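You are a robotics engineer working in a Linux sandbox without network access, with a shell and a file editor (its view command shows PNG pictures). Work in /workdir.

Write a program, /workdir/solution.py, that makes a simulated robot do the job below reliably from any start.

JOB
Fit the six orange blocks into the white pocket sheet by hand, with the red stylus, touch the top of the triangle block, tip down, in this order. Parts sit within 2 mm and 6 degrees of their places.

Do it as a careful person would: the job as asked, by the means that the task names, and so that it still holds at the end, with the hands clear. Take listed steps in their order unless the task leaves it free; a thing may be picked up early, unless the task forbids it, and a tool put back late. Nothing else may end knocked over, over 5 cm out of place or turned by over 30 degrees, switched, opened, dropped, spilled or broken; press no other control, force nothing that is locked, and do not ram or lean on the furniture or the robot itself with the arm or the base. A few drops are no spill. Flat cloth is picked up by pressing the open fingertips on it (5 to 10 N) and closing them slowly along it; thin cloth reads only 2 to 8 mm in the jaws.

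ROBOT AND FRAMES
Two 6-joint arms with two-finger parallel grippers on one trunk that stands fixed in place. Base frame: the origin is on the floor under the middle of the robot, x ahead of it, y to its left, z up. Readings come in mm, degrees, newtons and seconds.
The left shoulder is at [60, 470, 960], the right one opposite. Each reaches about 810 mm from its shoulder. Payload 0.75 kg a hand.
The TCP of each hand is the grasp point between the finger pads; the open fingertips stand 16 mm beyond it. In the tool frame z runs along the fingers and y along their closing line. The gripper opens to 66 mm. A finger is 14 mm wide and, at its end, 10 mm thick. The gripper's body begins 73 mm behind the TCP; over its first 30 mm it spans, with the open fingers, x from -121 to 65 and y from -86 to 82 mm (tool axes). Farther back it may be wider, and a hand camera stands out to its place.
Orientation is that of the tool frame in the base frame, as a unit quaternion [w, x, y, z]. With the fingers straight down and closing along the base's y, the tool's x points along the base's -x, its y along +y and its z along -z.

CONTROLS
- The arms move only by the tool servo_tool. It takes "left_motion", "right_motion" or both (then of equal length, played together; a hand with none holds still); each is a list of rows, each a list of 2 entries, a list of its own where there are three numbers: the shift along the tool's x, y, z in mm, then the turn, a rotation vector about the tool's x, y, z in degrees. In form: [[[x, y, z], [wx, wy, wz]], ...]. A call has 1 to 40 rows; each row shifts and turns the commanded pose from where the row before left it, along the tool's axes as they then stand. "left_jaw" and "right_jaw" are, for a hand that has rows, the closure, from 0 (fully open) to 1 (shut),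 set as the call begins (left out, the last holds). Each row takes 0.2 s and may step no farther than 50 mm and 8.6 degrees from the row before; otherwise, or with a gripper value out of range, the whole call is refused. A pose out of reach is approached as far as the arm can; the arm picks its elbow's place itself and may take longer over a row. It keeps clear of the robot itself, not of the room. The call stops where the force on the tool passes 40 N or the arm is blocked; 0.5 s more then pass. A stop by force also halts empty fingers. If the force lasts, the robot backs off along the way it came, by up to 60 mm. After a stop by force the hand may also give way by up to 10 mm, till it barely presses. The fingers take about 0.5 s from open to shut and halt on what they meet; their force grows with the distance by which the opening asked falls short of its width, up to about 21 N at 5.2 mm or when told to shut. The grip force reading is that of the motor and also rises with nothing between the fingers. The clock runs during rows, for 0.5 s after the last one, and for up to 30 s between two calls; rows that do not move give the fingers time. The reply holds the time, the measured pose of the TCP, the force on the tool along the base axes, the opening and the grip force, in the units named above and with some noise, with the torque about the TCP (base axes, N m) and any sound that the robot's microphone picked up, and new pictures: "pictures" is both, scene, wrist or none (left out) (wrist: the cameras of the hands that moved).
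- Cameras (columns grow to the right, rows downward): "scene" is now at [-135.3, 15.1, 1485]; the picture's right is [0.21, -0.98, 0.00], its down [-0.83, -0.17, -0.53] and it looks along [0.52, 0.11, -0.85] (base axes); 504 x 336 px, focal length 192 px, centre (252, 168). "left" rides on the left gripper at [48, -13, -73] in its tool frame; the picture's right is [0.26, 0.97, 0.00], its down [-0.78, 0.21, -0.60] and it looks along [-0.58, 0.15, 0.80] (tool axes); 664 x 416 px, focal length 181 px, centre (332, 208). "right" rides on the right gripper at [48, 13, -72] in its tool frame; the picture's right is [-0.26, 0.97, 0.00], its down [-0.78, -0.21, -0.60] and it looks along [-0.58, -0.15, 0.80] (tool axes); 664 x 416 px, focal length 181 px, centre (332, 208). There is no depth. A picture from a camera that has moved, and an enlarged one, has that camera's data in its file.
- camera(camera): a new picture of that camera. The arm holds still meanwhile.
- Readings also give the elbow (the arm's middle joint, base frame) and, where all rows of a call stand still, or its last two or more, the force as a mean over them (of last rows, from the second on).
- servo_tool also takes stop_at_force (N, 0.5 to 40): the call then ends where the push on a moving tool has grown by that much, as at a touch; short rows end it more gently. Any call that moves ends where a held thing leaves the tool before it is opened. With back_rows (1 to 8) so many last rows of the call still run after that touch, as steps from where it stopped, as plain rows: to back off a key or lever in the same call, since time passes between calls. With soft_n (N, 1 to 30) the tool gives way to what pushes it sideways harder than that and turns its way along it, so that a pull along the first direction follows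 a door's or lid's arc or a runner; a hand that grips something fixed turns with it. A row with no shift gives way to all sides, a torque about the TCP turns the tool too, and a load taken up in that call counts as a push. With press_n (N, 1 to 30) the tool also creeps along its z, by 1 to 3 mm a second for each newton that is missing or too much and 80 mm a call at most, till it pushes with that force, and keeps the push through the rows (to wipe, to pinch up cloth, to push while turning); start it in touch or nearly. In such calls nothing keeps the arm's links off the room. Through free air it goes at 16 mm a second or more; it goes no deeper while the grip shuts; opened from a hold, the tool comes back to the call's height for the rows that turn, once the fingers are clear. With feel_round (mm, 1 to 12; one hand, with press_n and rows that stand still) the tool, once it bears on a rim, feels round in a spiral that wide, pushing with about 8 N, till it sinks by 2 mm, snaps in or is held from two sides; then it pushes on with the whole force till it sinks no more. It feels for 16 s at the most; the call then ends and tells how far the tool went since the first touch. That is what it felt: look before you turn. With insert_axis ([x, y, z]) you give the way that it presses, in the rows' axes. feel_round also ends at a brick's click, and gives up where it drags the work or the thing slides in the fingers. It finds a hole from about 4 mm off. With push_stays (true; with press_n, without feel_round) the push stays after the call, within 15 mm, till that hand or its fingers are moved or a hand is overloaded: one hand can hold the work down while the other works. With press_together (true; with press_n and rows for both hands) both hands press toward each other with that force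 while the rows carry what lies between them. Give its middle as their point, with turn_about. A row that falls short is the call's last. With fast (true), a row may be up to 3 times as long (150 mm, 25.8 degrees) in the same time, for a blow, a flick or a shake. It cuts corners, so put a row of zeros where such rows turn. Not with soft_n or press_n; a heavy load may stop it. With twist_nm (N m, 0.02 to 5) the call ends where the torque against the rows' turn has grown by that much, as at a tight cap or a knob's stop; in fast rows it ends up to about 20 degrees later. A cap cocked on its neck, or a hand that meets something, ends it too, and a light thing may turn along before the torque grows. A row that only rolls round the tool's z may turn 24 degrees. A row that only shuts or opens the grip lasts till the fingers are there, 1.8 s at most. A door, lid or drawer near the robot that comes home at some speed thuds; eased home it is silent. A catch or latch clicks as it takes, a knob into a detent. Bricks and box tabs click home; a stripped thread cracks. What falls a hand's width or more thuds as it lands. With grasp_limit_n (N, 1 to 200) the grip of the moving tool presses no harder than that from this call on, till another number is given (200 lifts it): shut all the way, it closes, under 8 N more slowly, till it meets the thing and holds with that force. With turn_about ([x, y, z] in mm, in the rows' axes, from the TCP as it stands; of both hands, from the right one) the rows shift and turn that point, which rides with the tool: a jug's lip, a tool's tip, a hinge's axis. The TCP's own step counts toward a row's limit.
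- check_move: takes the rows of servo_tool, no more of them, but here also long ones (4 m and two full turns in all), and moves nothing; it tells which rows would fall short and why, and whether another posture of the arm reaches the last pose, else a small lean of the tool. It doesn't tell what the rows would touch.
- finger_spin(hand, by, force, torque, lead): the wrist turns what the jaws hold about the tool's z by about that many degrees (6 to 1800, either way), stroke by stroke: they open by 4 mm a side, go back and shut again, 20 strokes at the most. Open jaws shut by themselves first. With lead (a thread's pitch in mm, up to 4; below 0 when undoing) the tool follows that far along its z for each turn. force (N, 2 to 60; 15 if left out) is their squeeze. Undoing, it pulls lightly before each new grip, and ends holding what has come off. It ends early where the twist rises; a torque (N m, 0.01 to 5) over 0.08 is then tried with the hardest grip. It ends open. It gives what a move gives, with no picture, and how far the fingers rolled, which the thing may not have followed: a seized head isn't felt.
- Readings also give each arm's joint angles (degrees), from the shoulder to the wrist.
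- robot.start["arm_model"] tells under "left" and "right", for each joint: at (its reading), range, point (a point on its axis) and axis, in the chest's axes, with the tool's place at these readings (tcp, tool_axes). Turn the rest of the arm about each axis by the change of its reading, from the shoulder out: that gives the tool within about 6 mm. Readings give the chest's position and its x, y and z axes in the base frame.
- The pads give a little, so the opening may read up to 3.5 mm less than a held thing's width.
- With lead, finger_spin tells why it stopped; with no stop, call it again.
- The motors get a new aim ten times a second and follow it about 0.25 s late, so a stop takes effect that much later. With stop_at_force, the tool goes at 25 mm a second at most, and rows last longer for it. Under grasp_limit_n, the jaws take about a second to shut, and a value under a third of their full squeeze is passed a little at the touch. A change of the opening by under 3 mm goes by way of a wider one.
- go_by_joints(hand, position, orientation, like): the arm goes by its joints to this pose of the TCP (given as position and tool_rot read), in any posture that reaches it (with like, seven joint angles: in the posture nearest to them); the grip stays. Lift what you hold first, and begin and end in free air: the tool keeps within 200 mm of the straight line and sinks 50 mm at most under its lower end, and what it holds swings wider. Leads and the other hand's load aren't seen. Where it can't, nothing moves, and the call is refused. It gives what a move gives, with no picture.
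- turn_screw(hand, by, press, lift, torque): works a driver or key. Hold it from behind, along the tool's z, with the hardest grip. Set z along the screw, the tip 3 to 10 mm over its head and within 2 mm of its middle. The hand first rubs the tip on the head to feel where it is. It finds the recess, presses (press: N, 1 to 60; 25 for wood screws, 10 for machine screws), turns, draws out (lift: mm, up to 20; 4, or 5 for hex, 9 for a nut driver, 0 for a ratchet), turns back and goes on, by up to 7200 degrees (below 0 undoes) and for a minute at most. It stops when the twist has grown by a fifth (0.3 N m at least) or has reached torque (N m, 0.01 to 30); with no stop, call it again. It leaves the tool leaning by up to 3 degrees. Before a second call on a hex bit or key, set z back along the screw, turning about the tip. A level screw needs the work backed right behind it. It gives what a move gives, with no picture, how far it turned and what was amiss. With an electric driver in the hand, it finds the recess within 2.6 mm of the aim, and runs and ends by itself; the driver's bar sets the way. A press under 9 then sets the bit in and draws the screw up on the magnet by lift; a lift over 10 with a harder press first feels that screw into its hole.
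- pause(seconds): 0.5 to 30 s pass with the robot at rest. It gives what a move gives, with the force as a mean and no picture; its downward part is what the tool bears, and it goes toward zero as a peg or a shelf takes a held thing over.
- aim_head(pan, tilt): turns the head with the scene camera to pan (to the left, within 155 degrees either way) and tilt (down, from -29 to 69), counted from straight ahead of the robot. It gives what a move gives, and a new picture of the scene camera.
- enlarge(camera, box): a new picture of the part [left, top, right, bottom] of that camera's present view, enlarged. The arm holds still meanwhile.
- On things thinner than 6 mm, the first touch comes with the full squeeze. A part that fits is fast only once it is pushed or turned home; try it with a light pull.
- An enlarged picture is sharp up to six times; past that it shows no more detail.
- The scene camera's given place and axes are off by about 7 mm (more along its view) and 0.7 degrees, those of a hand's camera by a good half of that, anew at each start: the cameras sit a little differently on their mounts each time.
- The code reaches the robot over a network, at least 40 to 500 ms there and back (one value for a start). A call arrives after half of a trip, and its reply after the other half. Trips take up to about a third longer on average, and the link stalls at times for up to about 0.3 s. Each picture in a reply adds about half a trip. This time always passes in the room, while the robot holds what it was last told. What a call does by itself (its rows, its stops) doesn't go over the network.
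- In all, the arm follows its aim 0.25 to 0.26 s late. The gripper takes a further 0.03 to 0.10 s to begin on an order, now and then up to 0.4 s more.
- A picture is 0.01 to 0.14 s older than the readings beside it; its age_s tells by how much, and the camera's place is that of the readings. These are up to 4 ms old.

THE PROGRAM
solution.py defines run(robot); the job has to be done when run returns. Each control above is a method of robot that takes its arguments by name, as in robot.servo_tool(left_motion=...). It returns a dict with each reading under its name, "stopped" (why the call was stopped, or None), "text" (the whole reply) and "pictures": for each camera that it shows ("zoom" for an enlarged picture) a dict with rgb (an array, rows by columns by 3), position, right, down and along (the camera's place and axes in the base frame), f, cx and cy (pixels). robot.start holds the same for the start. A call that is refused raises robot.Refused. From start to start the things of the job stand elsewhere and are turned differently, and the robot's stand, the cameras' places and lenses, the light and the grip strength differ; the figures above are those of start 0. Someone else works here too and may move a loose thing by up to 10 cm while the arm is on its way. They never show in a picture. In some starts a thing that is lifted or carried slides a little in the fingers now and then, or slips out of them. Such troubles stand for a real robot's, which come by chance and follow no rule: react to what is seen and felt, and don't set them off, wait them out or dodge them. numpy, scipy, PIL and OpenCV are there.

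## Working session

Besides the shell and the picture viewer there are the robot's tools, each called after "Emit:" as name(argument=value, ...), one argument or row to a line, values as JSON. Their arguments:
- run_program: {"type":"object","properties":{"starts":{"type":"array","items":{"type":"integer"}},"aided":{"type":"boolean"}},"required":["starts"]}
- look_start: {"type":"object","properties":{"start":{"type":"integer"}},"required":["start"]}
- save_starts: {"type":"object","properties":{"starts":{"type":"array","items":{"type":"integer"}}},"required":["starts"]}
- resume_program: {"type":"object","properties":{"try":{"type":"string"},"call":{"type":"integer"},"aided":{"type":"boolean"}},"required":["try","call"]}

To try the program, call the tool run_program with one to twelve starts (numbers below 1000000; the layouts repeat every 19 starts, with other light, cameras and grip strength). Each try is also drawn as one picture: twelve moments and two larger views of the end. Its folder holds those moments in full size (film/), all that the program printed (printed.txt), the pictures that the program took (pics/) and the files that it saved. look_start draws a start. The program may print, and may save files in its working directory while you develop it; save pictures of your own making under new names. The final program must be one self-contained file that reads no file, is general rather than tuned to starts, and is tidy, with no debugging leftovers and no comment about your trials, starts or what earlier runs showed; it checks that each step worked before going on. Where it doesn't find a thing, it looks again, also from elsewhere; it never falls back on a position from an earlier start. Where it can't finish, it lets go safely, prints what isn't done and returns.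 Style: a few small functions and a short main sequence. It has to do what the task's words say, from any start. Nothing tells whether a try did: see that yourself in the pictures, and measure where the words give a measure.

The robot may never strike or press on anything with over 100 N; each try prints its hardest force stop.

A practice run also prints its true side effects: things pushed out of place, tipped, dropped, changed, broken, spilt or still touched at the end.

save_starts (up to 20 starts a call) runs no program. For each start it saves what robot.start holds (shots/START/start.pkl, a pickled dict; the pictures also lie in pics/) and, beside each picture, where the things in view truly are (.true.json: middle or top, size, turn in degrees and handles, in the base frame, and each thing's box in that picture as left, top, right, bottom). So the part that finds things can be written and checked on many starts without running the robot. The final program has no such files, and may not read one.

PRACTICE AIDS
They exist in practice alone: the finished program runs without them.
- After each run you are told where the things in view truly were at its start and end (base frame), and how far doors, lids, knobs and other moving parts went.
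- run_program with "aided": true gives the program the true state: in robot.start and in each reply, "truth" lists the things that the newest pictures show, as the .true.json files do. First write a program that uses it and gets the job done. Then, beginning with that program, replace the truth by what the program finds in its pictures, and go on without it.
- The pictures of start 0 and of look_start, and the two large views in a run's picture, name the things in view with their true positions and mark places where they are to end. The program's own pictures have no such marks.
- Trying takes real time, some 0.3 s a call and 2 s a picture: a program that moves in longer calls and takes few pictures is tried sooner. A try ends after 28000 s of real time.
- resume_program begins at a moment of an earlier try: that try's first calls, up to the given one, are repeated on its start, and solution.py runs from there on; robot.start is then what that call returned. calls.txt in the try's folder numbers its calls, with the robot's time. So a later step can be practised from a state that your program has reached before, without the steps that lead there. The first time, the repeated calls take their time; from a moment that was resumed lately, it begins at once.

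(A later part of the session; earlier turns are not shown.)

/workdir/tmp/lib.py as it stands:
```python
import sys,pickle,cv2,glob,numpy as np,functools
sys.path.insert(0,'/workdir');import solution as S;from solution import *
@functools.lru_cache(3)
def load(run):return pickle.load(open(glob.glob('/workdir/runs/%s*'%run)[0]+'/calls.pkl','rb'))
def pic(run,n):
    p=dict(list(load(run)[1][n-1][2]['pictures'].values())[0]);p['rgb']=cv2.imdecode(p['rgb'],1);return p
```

```bash
cd /workdir; grep -H "gripped gap" runs/02[1-9]*/log.txt runs/03[014]*/log.txt | awk '{d=$5-$7; if(d>-0.75 && $7>13 || d>-0.3)print $1,$5,$7,d}'; grep -h "tray" runs/034_start47/log.txt | cut -c1-60 | sed -n '7,12p';  grep -E "tray|PLAN|gripped|sunk" runs/034_start52/log.txt | cut -c1-90 | grep -v sunk; cd tmp; python3 - <<'EOF'
from lib import *
out,looks=pickle.load(open('ways_034_start47.pkl','rb'))
for n,(vp,T,gap,side) in looks.items():
    p=pic('034_start47',n)
    if p['f']<200:print(n,side,gap,p['f'],end=' | ')
EOF
```

```text
runs/021_start10/log.txt:[42] of [0.29 0
runs/021_start10/log.txt:[71] of [-0.34 0
runs/021_start10/log.txt:[98] of [ 0
runs/021_start10/log.txt:[139] of [-0.16 0
runs/021_start10/log.txt:[167] of [-0.34 0
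runs/021_start10/log.txt:[191] of [ 0
runs/021_start10/log.txt:[218] of [-1.15 0
runs/021_start10/log.txt:[241] of [-1. 0
runs/021_start10/log.txt:[267] of [ 0
runs/021_start3/log.txt:[43] of [ 0
runs/021_start3/log.txt:[75] of [ 0
runs/021_start3/log.txt:[115] of [-0.8 0
runs/021_start3/log.txt:[146] of [-1.61 0
runs/021_start3/log.txt:[169] of [ 0
runs/021_start3/log.txt:[196] of [-0.95 0
runs/021_start3/log.txt:[220] of [-0.29 0
runs/021_start3/log.txt:[256] of [-0.27 0
runs/021_start3/log.txt:[286] of [ 0
runs/021_start3/log.txt:[323] of [ 0
runs/021_start6/log.txt:[40] of [ 0
runs/021_start6/log.txt:[78] of [-0.99 0
runs/021_start6/log.txt:[106] of [-0.56 0
runs/021_start6/log.txt:[132] of [-1.03 0
runs/021_start6/log.txt:[172] of [ 0
runs/021_start6/log.txt:[196] of [ 0
runs/021_start6/log.txt:[233] of [ 0
runs/021_start6/log.txt:[260] of [-2.5 0
runs/021_start6/log.txt:[284] of [ 0
runs/021_start6/log.txt:[312] of [-0.39 0
runs/021_start7/log.txt:[40] of [-0.07 0
runs/021_start7/log.txt:[67] of [-0.03 0
runs/021_start7/log.txt:[96] of [ 0
runs/021_start7/log.txt:[125] of [ 0
runs/021_start7/log.txt:[155] of [-0.24 0
runs/021_start7/log.txt:[179] of [ 0
runs/021_start7/log.txt:[206] of [-1.98 0
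runs/021_start7/log.txt:[229] of [ 0
runs/021_start7/log.txt:[256] of [0.67 0
runs/022_start11/log.txt:[41] of [ 0
runs/022_start11/log.txt:[76] of [ 0
runs/022_start11/log.txt:[119] of [-0.37 0
runs/022_start11/log.txt:[146] of [ 0
runs/022_start11/log.txt:[174] of [-1.52 0
runs/022_start11/log.txt:[201] of [ 0
runs/022_start11/log.txt:[232] of [-1.93 0
runs/022_start11/log.txt:[256] of [ 0
runs/022_start11/log.txt:[283] of [-1.75 0
runs/022_start11/log.txt:[309] of [ 0
runs/022_start11/log.txt:[341] of [-0.8 0
runs/022_start12/log.txt:[41] of [ 0
runs/022_start12/log.txt:[68] of [ 0
runs/022_start12/log.txt:[95] of [ 0
runs/022_start12/log.txt:[125] of [ 0
runs/022_start12/log.txt:[152] of [0.79 0
runs/022_start12/log.txt:[176] of [-0.27 0
runs/022_start12/log.txt:[203] of [-1.02 0
runs/022_start12/log.txt:[226] of [ 0
runs/022_start12/log.txt:[252] of [0.71 0
runs/022_start15/log.txt:[55] of [-1.19 0
runs/022_start15/log.txt:[82] of [-1.08 0
runs/022_start15/log.txt:[110] of [-0.58 0
runs/022_start15/log.txt:[149] of [0.7 0
runs/022_start15/log.txt:[175] of [ 0
runs/022_start15/log.txt:[205] of [-1.02 0
runs/022_start15/log.txt:[231] of [-1.82 0
runs/022_start15/log.txt:[260] of [-0.1 0
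runs/022_start15/log.txt:[283] of [ 0
runs/022_start15/log.txt:[310] of [0.05 0
runs/022_start16/log.txt:[42] of [ 0
runs/022_start16/log.txt:[72] of [-0.03 0
runs/022_start16/log.txt:[128] of [ 0
runs/022_start16/log.txt:[169] of [ 0
runs/022_start16/log.txt:[198] of [ 0
runs/022_start16/log.txt:[226] of [-0.67 0
runs/022_start16/log.txt:[249] of [ 0
runs/022_start16/log.txt:[268] of [-1.35 0
runs/022_start16/log.txt:[297] of [0.73 0
runs/024_start14/log.txt:[37] of [-0.8 0
runs/025_start14/log.txt:[37] of [-0.43 0
runs/025_start14/log.txt:[66] of [-0.05 0
runs/025_start14/log.txt:[99] of [-0. 0
runs/025_start14/log.txt:[128] of [-1.01 0
runs/025_start14/log.txt:[162] of [-0.66 0
runs/025_start14/log.txt:[191] of [ 0
runs/026_start7/log.txt:[37] of [ 0
runs/026_start7/log.txt:[66] of [-0.51 0
runs/026_start7/log.txt:[97] of [0.25 0
runs/026_start7/log.txt:[149] of [0.68 0
runs/026_start7/log.txt:[177] of [ 0
runs/026_start7/log.txt:[208] of [-1.05 0
runs/026_start7/log.txt:[253] of [ 0
runs/026_start7/log.txt:[285] of [-0.37 0
runs/026_start7/log.txt:[319] of [ 0
runs/027_start1/log.txt:[42] of [ 0
runs/027_start1/log.txt:[65] of [-0.74 0
runs/027_start1/log.txt:[98] of [ 0
runs/027_start1/log.txt:[128] of [ 0
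runs/027_start1/log.txt:[151] of [-1.06 0
runs/027_start1/log.txt:[174] of [-0.85 0
runs/027_start1/log.txt:[197] of [ 0
runs/027_start1/log.txt:[219] of [-2.85 0
runs/027_start1/log.txt:[244] of [ 0
runs/027_start1/log.txt:[314] of [-0.43 0
runs/027_start1/log.txt:[343] of [-3.03 0
runs/027_start1/log.txt:[367] of [ 0
runs/027_start1/log.txt:[394] of [-1.53 0
runs/027_start1/log.txt:[419] of [-0.19 0
runs/027_start1/log.txt:[447] of [ 0
runs/027_start12/log.txt:[40] of [1.46 0
runs/027_start12/log.txt:[67] of [-0.64 0
runs/027_start12/log.txt:[89] of [ 0
runs/027_start12/log.txt:[141] of [ 0
runs/027_start12/log.txt:[172] of [ 0
runs/027_start12/log.txt:[206] of [-0.04 0
runs/027_start12/log.txt:[241] of [ 0
runs/027_start12/log.txt:[263] of [0.14 0
runs/027_start12/log.txt:[286] of [ 0
runs/027_start12/log.txt:[308] of [ 0
runs/027_start12/log.txt:[330] of [-0.31 0
runs/027_start12/log.txt:[407] of [ 0
runs/027_start12/log.txt:[433] of [-1.71 0
runs/027_start12/log.txt:[456] of [ 0
runs/027_start12/log.txt:[482] of [ 0
runs/027_start7/log.txt:[40] of [ 0
runs/027_start7/log.txt:[69] of [ 0
runs/027_start7/log.txt:[101] of [-0.33 0
runs/027_start7/log.txt:[134] of [-0.66 0
runs/027_start7/log.txt:[168] of [-0.63 0
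runs/027_start7/log.txt:[216] of [-1. 0
runs/027_start7/log.txt:[240] of [ 0
runs/027_start7/log.txt:[261] of [1.51 0
runs/027_start7/log.txt:[434] of [-0.05 0
runs/027_start7/log.txt:[456] of [ 0
runs/027_start7/log.txt:[479] of [ 0
runs/027_start7/log.txt:[512] of [ 0
runs/027_start7/log.txt:[550] of [-0.08 0
runs/027_start8/log.txt:[42] of [0.45 0
runs/027_start8/log.txt:[74] of [ 0
runs/027_start8/log.txt:[99] of [ 0
runs/027_start8/log.txt:[123] of [ 0
runs/027_start8/log.txt:[147] of [ 0
runs/027_start8/log.txt:[171] of [ 0
runs/027_start8/log.txt:[195] of [-1.02 0
runs/027_start8/log.txt:[245] of [ 0
runs/027_start8/log.txt:[350] of [ 0
runs/027_start8/log.txt:[405] of [ 0
runs/027_start8/log.txt:[465] of [ 0
runs/027_start8/log.txt:[502] of [ 0
runs/027_start8/log.txt:[570] of [-0.19 0
runs/027_start8/log.txt:[595] of [ 0
runs/027_start8/log.txt:[623] of [-1.8 0
runs/027_start8/log.txt:[647] of [ 0
runs/028_start19/log.txt:[41] of [-0.02 0
runs/028_start19/log.txt:[70] of [ 0
runs/028_start19/log.txt:[99] of [1.09 0
runs/028_start19/log.txt:[126] of [ 0
runs/028_start19/log.txt:[165] of [-0.3 0
runs/028_start19/log.txt:[189] of [0.56 0
runs/028_start19/log.txt:[216] of [-0.27 0
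runs/028_start19/log.txt:[243] of [ 0
runs/028_start19/log.txt:[270] of [ 0
runs/028_start20/log.txt:[43] of [0.63 0
runs/028_start20/log.txt:[70] of [-0.16 0
runs/028_start20/log.txt:[99] of [ 0
runs/028_start20/log.txt:[128] of [-1.36 0
runs/028_start20/log.txt:[153] of [-0.34 0
runs/028_start20/log.txt:[181] of [ 0
runs/028_start20/log.txt:[204] of [-0.47 0
runs/028_start20/log.txt:[237] of [ 0
runs/028_start20/log.txt:[261] of [-0.17 0
runs/028_start20/log.txt:[289] of [0.61 0
runs/028_start21/log.txt:[40] of [ 0
runs/028_start21/log.txt:[66] of [-1.33 0
runs/028_start21/log.txt:[105] of [0.22 0
runs/028_start21/log.txt:[132] of [-1.39 0
runs/028_start21/log.txt:[157] of [ 0
runs/028_start21/log.txt:[184] of [-0.17 0
runs/028_start21/log.txt:[208] of [ 0
runs/028_start21/log.txt:[241] of [-0.36 0
runs/028_start21/log.txt:[264] of [ 0
runs/028_start21/log.txt:[291] of [ 0
runs/028_start22/log.txt:[40] of [ 0
runs/028_start22/log.txt:[68] of [ 0
runs/028_start22/log.txt:[96] of [-1.95 0
runs/028_start22/log.txt:[124] of [ 0
runs/028_start22/log.txt:[147] of [ 0
runs/028_start22/log.txt:[174] of [-1.89 0
runs/028_start22/log.txt:[199] of [1.31 0
runs/028_start22/log.txt:[226] of [-0.01 0
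runs/028_start22/log.txt:[249] of [ 0
runs/028_start22/log.txt:[276] of [ 0
runs/028_start23/log.txt:[42] of [ 0
runs/028_start23/log.txt:[74] of [ 0
runs/028_start23/log.txt:[107] of [ 0
runs/028_start23/log.txt:[138] of [-0.08 0
runs/028_start23/log.txt:[172] of [-1.51 0
runs/028_start23/log.txt:[198] of [-0.36 0
runs/028_start23/log.txt:[225] of [-0.84 0
runs/028_start23/log.txt:[248] of [-0.65 0
runs/028_start23/log.txt:[280] of [0.59 0
runs/028_start24/log.txt:[41] of [0.73 0
runs/028_start24/log.txt:[72] of [ 0
runs/028_start24/log.txt:[100] of [1.74 0
runs/028_start24/log.txt:[130] of [-1.19 0
runs/028_start24/log.txt:[154] of [0.37 0
runs/028_start24/log.txt:[185] of [0.59 0
runs/028_start24/log.txt:[210] of [-0.11 0
runs/028_start24/log.txt:[238] of [ 0
runs/028_start24/log.txt:[263] of [ 0
runs/028_start24/log.txt:[290] of [ 0
runs/028_start25/log.txt:[40] of [-0.85 0
runs/028_start25/log.txt:[81] of [-1.29 0
runs/028_start25/log.txt:[110] of [ 0
runs/028_start25/log.txt:[140] of [-0.49 0
runs/028_start25/log.txt:[166] of [ 0
runs/028_start25/log.txt:[195] of [-0.83 0
runs/028_start25/log.txt:[219] of [-0.07 0
runs/028_start25/log.txt:[247] of [-0.26 0
runs/028_start25/log.txt:[271] of [0.7 0
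runs/028_start25/log.txt:[301] of [-0.17 0
runs/028_start26/log.txt:[41] of [-0.05 0
runs/028_start26/log.txt:[69] of [0.53 0
runs/028_start26/log.txt:[100] of [1.46 0
runs/028_start26/log.txt:[143] of [-0.39 0
runs/028_start26/log.txt:[176] of [1.33 0
runs/028_start26/log.txt:[208] of [-0.64 0
runs/028_start26/log.txt:[231] of [ 0
runs/028_start26/log.txt:[261] of [0.59 0
runs/029_start27/log.txt:[42] of [ 0
runs/029_start27/log.txt:[70] of [ 0
runs/029_start27/log.txt:[99] of [ 0
runs/029_start27/log.txt:[128] of [ 0
runs/029_start27/log.txt:[158] of [-0.2 0
runs/029_start27/log.txt:[182] of [ 0
runs/029_start27/log.txt:[209] of [-0.42 0
runs/029_start27/log.txt:[233] of [-0.51 0
runs/029_start27/log.txt:[294] of [ 0
runs/029_start27/log.txt:[355] of [ 0
runs/029_start27/log.txt:[421] of [ 0
runs/029_start27/log.txt:[451] of [-1.36 0
runs/029_start28/log.txt:[42] of [-1.65 0
runs/029_start28/log.txt:[72] of [ 0
runs/029_start28/log.txt:[132] of [ 0
runs/029_start28/log.txt:[161] of [ 0
runs/029_start28/log.txt:[193] of [-1.82 0
runs/029_start28/log.txt:[220] of [ 0
runs/029_start28/log.txt:[252] of [ 0
runs/029_start28/log.txt:[294] of [-0.29 0
runs/029_start28/log.txt:[333] of [0.28 0
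runs/029_start28/log.txt:[358] of [-1.36 0
runs/029_start28/log.txt:[388] of [ 0
runs/029_start29/log.txt:[42] of [ 0
runs/029_start29/log.txt:[70] of [ 0
runs/029_start29/log.txt:[98] of [-0.19 0
runs/029_start29/log.txt:[126] of [0.95 0
runs/029_start29/log.txt:[153] of [ 0
runs/029_start29/log.txt:[192] of [ 0
runs/029_start29/log.txt:[219] of [-0.09 0
runs/029_start29/log.txt:[258] of [ 0
runs/029_start29/log.txt:[302] of [-0.81 0
runs/029_start30/log.txt:[40] of [ 0
runs/029_start30/log.txt:[87] of [-1.25 0
runs/029_start30/log.txt:[135] of [-0.39 0
runs/029_start30/log.txt:[160] of [ 0
runs/029_start30/log.txt:[188] of [-2.15 0
runs/029_start30/log.txt:[214] of [ 0
runs/029_start30/log.txt:[243] of [-0.79 0
runs/029_start30/log.txt:[267] of [-0.27 0
runs/029_start30/log.txt:[332] of [ 0
runs/029_start30/log.txt:[362] of [-0.38 0
runs/029_start31/log.txt:[40] of [ 0
runs/029_start31/log.txt:[106] of [-0.03 0
runs/029_start31/log.txt:[154] of [ 0
runs/029_start31/log.txt:[184] of [ 0
runs/029_start31/log.txt:[227] of [-0.78 0
runs/029_start31/log.txt:[250] of [ 0
runs/029_start31/log.txt:[278] of [0.03 0
runs/029_start31/log.txt:[304] of [2.21 0
runs/029_start31/log.txt:[332] of [-1.17 0
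runs/029_start32/log.txt:[43] of [-0.01 0
runs/029_start32/log.txt:[102] of [ 0
runs/029_start32/log.txt:[141] of [0.58 0
runs/029_start32/log.txt:[170] of [-1.11 0
runs/029_start32/log.txt:[194] of [ 0
runs/029_start32/log.txt:[252] of [-0.42 0
runs/029_start32/log.txt:[275] of [0.24 0
runs/029_start32/log.txt:[333] of [-0.57 0
runs/029_start32/log.txt:[362] of [-0.33 0
runs/029_start32/log.txt:[394] of [ 0
runs/029_start33/log.txt:[78] of [-2.3 0
runs/029_start33/log.txt:[129] of [0.56 0
runs/029_start33/log.txt:[155] of [-1.35 0
runs/029_start33/log.txt:[183] of [0.51 0
runs/029_start33/log.txt:[210] of [-0.9 0
runs/029_start33/log.txt:[241] of [-0.16 0
runs/029_start33/log.txt:[287] of [-1.02 0
runs/029_start33/log.txt:[318] of [ 0
runs/029_start33/log.txt:[351] of [ 0
runs/029_start33/log.txt:[388] of [-0. 0
runs/029_start34/log.txt:[55] of [1.24 0
runs/029_start34/log.txt:[82] of [ 0
runs/029_start34/log.txt:[110] of [ 0
runs/029_start34/log.txt:[137] of [-2.56 0
runs/029_start34/log.txt:[178] of [0.53 0
runs/029_start34/log.txt:[207] of [-2.53 0
runs/029_start34/log.txt:[247] of [-1.27 0
runs/029_start34/log.txt:[274] of [-0.53 0
runs/029_start34/log.txt:[297] of [ 0
runs/029_start34/log.txt:[365] of [0.21 0
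runs/029_start35/log.txt:[61] of [1.57 0
runs/029_start35/log.txt:[94] of [ 0
runs/029_start35/log.txt:[135] of [ 0
runs/029_start35/log.txt:[183] of [-0.86 0
runs/029_start35/log.txt:[207] of [-1.27 0
runs/029_start35/log.txt:[236] of [-1.81 0
runs/029_start35/log.txt:[261] of [-0.09 0
runs/029_start35/log.txt:[289] of [-1.06 0
runs/029_start35/log.txt:[318] of [-0.22 0
runs/029_start36/log.txt:[43] of [-2.68 0
runs/029_start36/log.txt:[69] of [ 0
runs/029_start36/log.txt:[97] of [-1.07 0
runs/029_start36/log.txt:[143] of [1.18 0
runs/029_start36/log.txt:[203] of [ 0
runs/029_start36/log.txt:[232] of [0.96 0
runs/029_start36/log.txt:[273] of [0.84 0
runs/029_start36/log.txt:[327] of [2.36 0
runs/029_start36/log.txt:[352] of [ 0
runs/029_start36/log.txt:[380] of [ 0
runs/029_start36/log.txt:[406] of [-1.22 0
runs/029_start37/log.txt:[38] of [-0.59 0
runs/029_start37/log.txt:[65] of [-1.03 0
runs/029_start37/log.txt:[112] of [ 0
runs/029_start37/log.txt:[146] of [-1.5 0
runs/029_start37/log.txt:[172] of [-0.41 0
runs/029_start37/log.txt:[216] of [2.25 0
runs/029_start37/log.txt:[246] of [-2.24 0
runs/029_start37/log.txt:[271] of [-0.27 0
runs/029_start37/log.txt:[302] of [-1.16 0
runs/029_start37/log.txt:[326] of [ 0
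runs/029_start37/log.txt:[359] of [-1.68 0
runs/030_start10/log.txt:[42] of [0.18 0
runs/030_start10/log.txt:[70] of [ 0
runs/030_start10/log.txt:[99] of [0.48 0
runs/030_start10/log.txt:[127] of [-0.24 0
runs/030_start10/log.txt:[151] of [ 0
runs/030_start10/log.txt:[179] of [-1.44 0
runs/030_start10/log.txt:[205] of [0.28 0
runs/030_start10/log.txt:[233] of [ 0
runs/030_start10/log.txt:[256] of [ 0
runs/030_start10/log.txt:[286] of [ 0
runs/030_start27/log.txt:[42] of [ 0
runs/030_start27/log.txt:[70] of [ 0
runs/030_start27/log.txt:[117] of [ 0
runs/030_start27/log.txt:[147] of [ 0
runs/030_start27/log.txt:[175] of [ 0
runs/030_start27/log.txt:[204] of [-0.67 0
runs/030_start27/log.txt:[228] of [ 0
runs/030_start27/log.txt:[256] of [ 0
runs/030_start27/log.txt:[280] of [ 0
runs/030_start27/log.txt:[307] of [-0.09 0
runs/030_start3/log.txt:[41] of [ 0
runs/030_start3/log.txt:[72] of [ 0
runs/030_start3/log.txt:[113] of [-1.64 0
runs/030_start3/log.txt:[142] of [ 0
runs/030_start3/log.txt:[167] of [1.12 0
runs/030_start3/log.txt:[194] of [-0.33 0
runs/030_start3/log.txt:[218] of [ 0
runs/030_start3/log.txt:[246] of [-0.58 0
runs/030_start3/log.txt:[273] of [-0.06 0
runs/030_start3/log.txt:[296] of [ 0
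runs/030_start3/log.txt:[324] of [ 0
runs/030_start4/log.txt:[42] of [-0.25 0
runs/030_start4/log.txt:[70] of [ 0
runs/030_start4/log.txt:[106] of [-0.74 0
runs/030_start4/log.txt:[135] of [ 0
runs/030_start4/log.txt:[164] of [ 0
runs/030_start4/log.txt:[188] of [ 0
runs/030_start4/log.txt:[215] of [ 0
runs/030_start4/log.txt:[239] of [ 0
runs/030_start4/log.txt:[273] of [ 0
runs/030_start4/log.txt:[301] of [ 0
runs/031_start38/log.txt:[38] of [ 0
runs/031_start38/log.txt:[66] of [ 0
runs/031_start38/log.txt:[98] of [-0.93 0
runs/031_start38/log.txt:[149] of [-1.06 0
runs/031_start38/log.txt:[180] of [-0.31 0
runs/031_start38/log.txt:[210] of [ 0
runs/031_start38/log.txt:[240] of [-0.69 0
runs/031_start38/log.txt:[264] of [ 0
runs/031_start38/log.txt:[295] of [0.11 0
runs/031_start39/log.txt:[42] of [-0.95 0
runs/031_start39/log.txt:[72] of [ 0
runs/031_start39/log.txt:[116] of [ 0
runs/031_start39/log.txt:[146] of [-1.58 0
runs/031_start39/log.txt:[170] of [ 0
runs/031_start39/log.txt:[192] of [-1.33 0
runs/031_start39/log.txt:[221] of [-1.21 0
runs/031_start39/log.txt:[245] of [ 0
runs/031_start39/log.txt:[279] of [-0.99 0
runs/031_start39/log.txt:[304] of [ 0
runs/031_start39/log.txt:[334] of [0.56 0
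runs/031_start40/log.txt:[40] of [ 0
runs/031_start40/log.txt:[66] of [-1.22 0
runs/031_start40/log.txt:[96] of [ 0
runs/031_start40/log.txt:[126] of [-0.59 0
runs/031_start40/log.txt:[151] of [ 0
runs/031_start40/log.txt:[178] of [ 0
runs/031_start40/log.txt:[203] of [ 0
runs/031_start40/log.txt:[224] of [-0.92 0
runs/031_start40/log.txt:[251] of [-0.81 0
runs/031_start40/log.txt:[275] of [ 0
runs/031_start40/log.txt:[304] of [0.84 0
runs/031_start41/log.txt:[42] of [-0.42 0
runs/031_start41/log.txt:[75] of [ 0
runs/031_start41/log.txt:[104] of [-1.67 0
runs/031_start41/log.txt:[135] of [-1.21 0
runs/031_start41/log.txt:[161] of [ 0
runs/031_start41/log.txt:[189] of [-1.07 0
runs/031_start41/log.txt:[216] of [ 0
runs/031_start41/log.txt:[243] of [-1.32 0
runs/031_start41/log.txt:[267] of [-0.53 0
runs/031_start41/log.txt:[299] of [0.22 0
runs/031_start42/log.txt:[42] of [-0.37 0
runs/031_start42/log.txt:[70] of [ 0
runs/031_start42/log.txt:[110] of [-0.2 0
runs/031_start42/log.txt:[138] of [-1.21 0
runs/031_start42/log.txt:[163] of [-0.2 0
runs/031_start42/log.txt:[191] of [-0.36 0
runs/031_start42/log.txt:[215] of [1.47 0
runs/031_start42/log.txt:[244] of [-0.57 0
runs/031_start42/log.txt:[271] of [ 0
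runs/031_start43/log.txt:[41] of [ 0
runs/031_start43/log.txt:[74] of [ 0
runs/031_start43/log.txt:[102] of [1.16 0
runs/031_start43/log.txt:[130] of [0.18 0
runs/031_start43/log.txt:[154] of [-0.6 0
runs/031_start43/log.txt:[182] of [-0.4 0
runs/031_start43/log.txt:[202] of [0.94 0
runs/031_start43/log.txt:[226] of [ 0
runs/031_start43/log.txt:[254] of [-0.73 0
runs/031_start43/log.txt:[278] of [ 0
runs/031_start43/log.txt:[306] of [ 0
runs/031_start44/log.txt:[40] of [-1.57 0
runs/031_start44/log.txt:[83] of [-1.3 0
runs/031_start44/log.txt:[126] of [ 0
runs/031_start44/log.txt:[153] of [-0.5 0
runs/031_start44/log.txt:[179] of [ 0
runs/031_start44/log.txt:[214] of [0.08 0
runs/031_start44/log.txt:[242] of [ 0
runs/031_start44/log.txt:[276] of [-0.34 0
runs/031_start44/log.txt:[299] of [ 0
runs/031_start44/log.txt:[326] of [1.4 0
runs/031_start45/log.txt:[43] of [ 0
runs/031_start45/log.txt:[74] of [ 0
runs/031_start45/log.txt:[104] of [ 0
runs/031_start45/log.txt:[134] of [ 0
runs/031_start45/log.txt:[175] of [0.16 0
runs/031_start45/log.txt:[204] of [-1.56 0
runs/031_start45/log.txt:[227] of [-0.02 0
runs/031_start45/log.txt:[255] of [ 0
runs/034_start46/log.txt:[45] of [ 0
runs/034_start46/log.txt:[88] of [ 0
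runs/034_start46/log.txt:[117] of [-0.13 0
runs/034_start46/log.txt:[146] of [ 0
runs/034_start46/log.txt:[174] of [0.4 0
runs/034_start46/log.txt:[199] of [ 0
runs/034_start46/log.txt:[226] of [-0.7 0
runs/034_start46/log.txt:[250] of [ 0
runs/034_start46/log.txt:[278] of [ 0
runs/034_start47/log.txt:[47] of [-0.82 0
runs/034_start47/log.txt:[88] of [-0.95 0
runs/034_start47/log.txt:[113] of [-0.1 0
runs/034_start47/log.txt:[141] of [-1.18 0
runs/034_start47/log.txt:[166] of [-0.95 0
runs/034_start47/log.txt:[197] of [ 0
runs/034_start47/log.txt:[227] of [ 0
runs/034_start47/log.txt:[256] of [ 0
runs/034_start47/log.txt:[279] of [-1.32 0
runs/034_start47/log.txt:[303] of [ 0
runs/034_start47/log.txt:[335] of [-1.21 0
runs/034_start47/log.txt:[363] of [0.76 0
runs/034_start47/log.txt:[388] of [-0.81 0
runs/034_start47/log.txt:[415] of [-0.24 0
runs/034_start48/log.txt:[43] of [ 0
runs/034_start48/log.txt:[72] of [ 0
runs/034_start48/log.txt:[103] of [-1.61 0
runs/034_start48/log.txt:[132] of [-0.73 0
runs/034_start48/log.txt:[157] of [ 0
runs/034_start48/log.txt:[186] of [-1.21 0
runs/034_start48/log.txt:[210] of [ 0
runs/034_start48/log.txt:[237] of [-1.57 0
runs/034_start48/log.txt:[260] of [ 0
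runs/034_start48/log.txt:[288] of [-0.48 0
runs/034_start49/log.txt:[43] of [-0.86 0
runs/034_start49/log.txt:[93] of [-0.49 0
runs/034_start49/log.txt:[122] of [2.13 0
runs/034_start49/log.txt:[153] of [-0.78 0
runs/034_start49/log.txt:[178] of [ 0
runs/034_start49/log.txt:[212] of [-1.34 0
runs/034_start49/log.txt:[238] of [0.77 0
runs/034_start49/log.txt:[275] of [-0.81 0
runs/034_start49/log.txt:[300] of [ 0
runs/034_start49/log.txt:[333] of [ 0
runs/034_start50/log.txt:[40] of [1.62 0
runs/034_start50/log.txt:[73] of [ 0
runs/034_start50/log.txt:[108] of [ 0
runs/034_start50/log.txt:[137] of [1.15 0
runs/034_start50/log.txt:[166] of [1.15 0
runs/034_start50/log.txt:[190] of [-0.03 0
runs/034_start50/log.txt:[217] of [-0.51 0
runs/034_start50/log.txt:[242] of [-0.6 0
runs/034_start50/log.txt:[271] of [ 0
runs/034_start51/log.txt:[57] of [ 0
runs/034_start51/log.txt:[95] of [ 0
runs/034_start51/log.txt:[125] of [-0.5 0
runs/034_start51/log.txt:[154] of [ 0
runs/034_start51/log.txt:[184] of [-0.23 0
runs/034_start51/log.txt:[207] of [ 0
runs/034_start51/log.txt:[239] of [ 0
runs/034_start51/log.txt:[271] of [-0.19 0
runs/034_start52/log.txt:[42] of [-0.45 0
runs/034_start52/log.txt:[71] of [-0.9 0
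runs/034_start52/log.txt:[104] of [-1.3 0
runs/034_start52/log.txt:[133] of [ 0
runs/034_start52/log.txt:[161] of [-1.62 0
runs/034_start52/log.txt:[184] of [ 0
runs/034_start52/log.txt:[225] of [-1.42 0
runs/034_start52/log.txt:[257] of [-0.87 0
runs/034_start52/log.txt:[282] of [ 0
runs/034_start52/log.txt:[314] of [-0.22 0
runs/034_start53/log.txt:[43] of [ 0
runs/034_start53/log.txt:[81] of [ 0
runs/034_start53/log.txt:[109] of [-0.54 0
runs/034_start53/log.txt:[138] of [-0.27 0
runs/034_start53/log.txt:[163] of [ 0
runs/034_start53/log.txt:[196] of [-0.51 0
runs/034_start53/log.txt:[219] of [ 0
runs/034_start53/log.txt:[246] of [-0.48 0
runs/034_start53/log.txt:[270] of [-0.47 0
runs/034_start53/log.txt:[298] of [ 0
runs/034_start54/log.txt:[42] of [ 0
runs/034_start54/log.txt:[69] of [-0.17 0
runs/034_start54/log.txt:[101] of [-0.39 0
runs/034_start54/log.txt:[130] of [ 0
runs/034_start54/log.txt:[159] of [0.31 0
runs/034_start54/log.txt:[184] of [ 0
runs/034_start54/log.txt:[211] of [-1.16 0
runs/034_start54/log.txt:[234] of [ 0
runs/034_start54/log.txt:[262] of [0.38 0
runs/034_start55/log.txt:[42] of [-0.82 0
runs/034_start55/log.txt:[67] of [-0.39 0
runs/034_start55/log.txt:[102] of [-0.48 0
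runs/034_start55/log.txt:[130] of [-0.53 0
runs/034_start55/log.txt:[158] of [ 0
runs/034_start55/log.txt:[189] of [-1.45 0
runs/034_start55/log.txt:[218] of [-0.34 0
runs/034_start55/log.txt:[248] of [2.82 0
runs/034_start55/log.txt:[274] of [ 0
runs/034_start55/log.txt:[306] of [ 0
runs/034_start55/log.txt:[334] of [ 0
runs/034_start56/log.txt:[39] of [ 0
runs/034_start56/log.txt:[67] of [1.21 0
runs/034_start56/log.txt:[93] of [ 0
runs/034_start56/log.txt:[126] of [-0.78 0
runs/034_start56/log.txt:[151] of [-1.53 0
runs/034_start56/log.txt:[187] of [-1.43 0
runs/034_start56/log.txt:[214] of [ 0
runs/034_start56/log.txt:[242] of [-1.51 0
runs/034_start56/log.txt:[267] of [-0.05 0
runs/034_start56/log.txt:[304] of [ 0
runs/034_start56/log.txt:[336] of [0.31 0
[155]   tray 1.16 [431.19 -94.4  739.21]
[185]   tray 1.14 [431.22 -94.51 739.21]
[215]   tray 1.21 [ 433.75 -100.2   739.21]
[244]   tray 1.20 [ 433.76 -100.21  739.21]
[268]   tray 1.25 [ 446.32 -101.35  739.21]
[292]   tray 1.31 [ 446.08 -101.97  739.2 ]
[6]   tray 1.41 [ 432.29 -188.2   755.9 ]
[29]   tray 1.41 [ 432.23 -188.11  755.9 ]
[32] PLAN pentagon right cost 0.2 tilt 0 [419.54 -18.89 761.9 ] 
[42]   gripped gap 36.8 of 38.0 [-0.45  1.29  0.71]
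[60]   tray 1.39 [ 432.36 -188.14  755.9 ]
[63] PLAN triangle right cost 5.7 tilt 24 [491.3   51.34 761.9 ] 
[71]   gripped gap 33.9 of 35.2 [-0.9  -0.9  -1.87]
[93]   tray 1.39 [ 432.3  -188.14  755.9 ]
[96] PLAN square right cost 5.2 tilt 8 [377.83  15.95 767.9 ] relay
[104]   gripped gap 32.6 of 34.0 [-1.3  -0.78 -0.64]
[118]   tray 1.39 [ 432.36 -188.14  755.9 ]
[121] PLAN square left cost 0.3 tilt 0 [419.54 121.07 761.9 ] 
[133]   gripped gap 32.6 of 34.0 [ 0.03 -1.25  1.93]
[150]   tray 1.39 [ 432.36 -188.13  755.9 ]
[153] PLAN trapezoid right cost 6.6 tilt 16 [377.82  15.96 767.9 ] relay
[161]   gripped gap 24.0 of 25.0 [-1.62  0.39 -0.16]
[174]   tray 1.39 [ 432.37 -188.12  755.9 ]
[176] PLAN trapezoid left cost 0.3 tilt 0 [419.74  51.08 761.9 ] 
[184]   gripped gap 39.6 of 40.9 [ 1.31 -0.68 -0.41]
[215]   tray 1.39 [ 432.36 -188.14  755.9 ]
[217] PLAN semicircle right cost 8.3 tilt 24 [492.66 -19.21 761.9 ] 
[225]   gripped gap 20.3 of 22.0 [-1.42  0.02  1.04]
[247]   tray 1.40 [ 428.1  -186.43  755.9 ]
[249] PLAN diamond right cost 9.5 tilt 0 [378.03  15.01 767.9 ] relay
[257]   gripped gap 25.1 of 26.3 [-0.87 -0.63 -0.69]
[271]   tray 1.45 [ 428.77 -186.35  755.9 ]
[273] PLAN diamond left cost 2.0 tilt 0 [491.92 120.15 761.9 ] 
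[282]   gripped gap 25.4 of 26.3 [ 0.89  1.14 -1.12]
[302]   tray 1.44 [ 428.79 -186.35  755.9 ]
[303] PLAN stylus right cost 0.8 tilt 28 [492.21  50.19 779.9 ] 
[314]   gripped gap 11.6 of 12.5 [-0.22 -0.67  1.  ]
[339]   tray 1.45 [ 428.78 -186.37  755.9 ]
118 left 34.0 181.3 | 121 left 34.0 181.3 | 202 left 28.1 181.3 | 203 left 28.1 181.3 | 
```

```bash
cd /workdir; ls dev; wc -l dev/p*.py; cat dev/build.sh
```

```text
__pycache__
base.py
build.sh
harness.py
kin.py
mk_drop.sh
p1_geometry.py
p2_vision.py
p3_arm.py
p4_survey.py
p5_plan.py
p6_skills.py
replay.py
t_drop.py
t_drop2.py
t_funnel.py
t_pad.py
t_tmp.py
vis0.py
x1.py
  192 dev/p1_geometry.py
  250 dev/p2_vision.py
  216 dev/p3_arm.py
  208 dev/p4_survey.py
  224 dev/p5_plan.py
  353 dev/p6_skills.py
 1443 total
#!/bin/bash
cd /workdir/dev
if [ "$1" = final ]; then cat p[1-6]_*.py | grep -v '#D$' > ../solution.py
else cat p[1-6]_*.py $1 harness.py > ../solution.py; fi
python3 -m py_compile ../solution.py && wc -l ../solution.py
```

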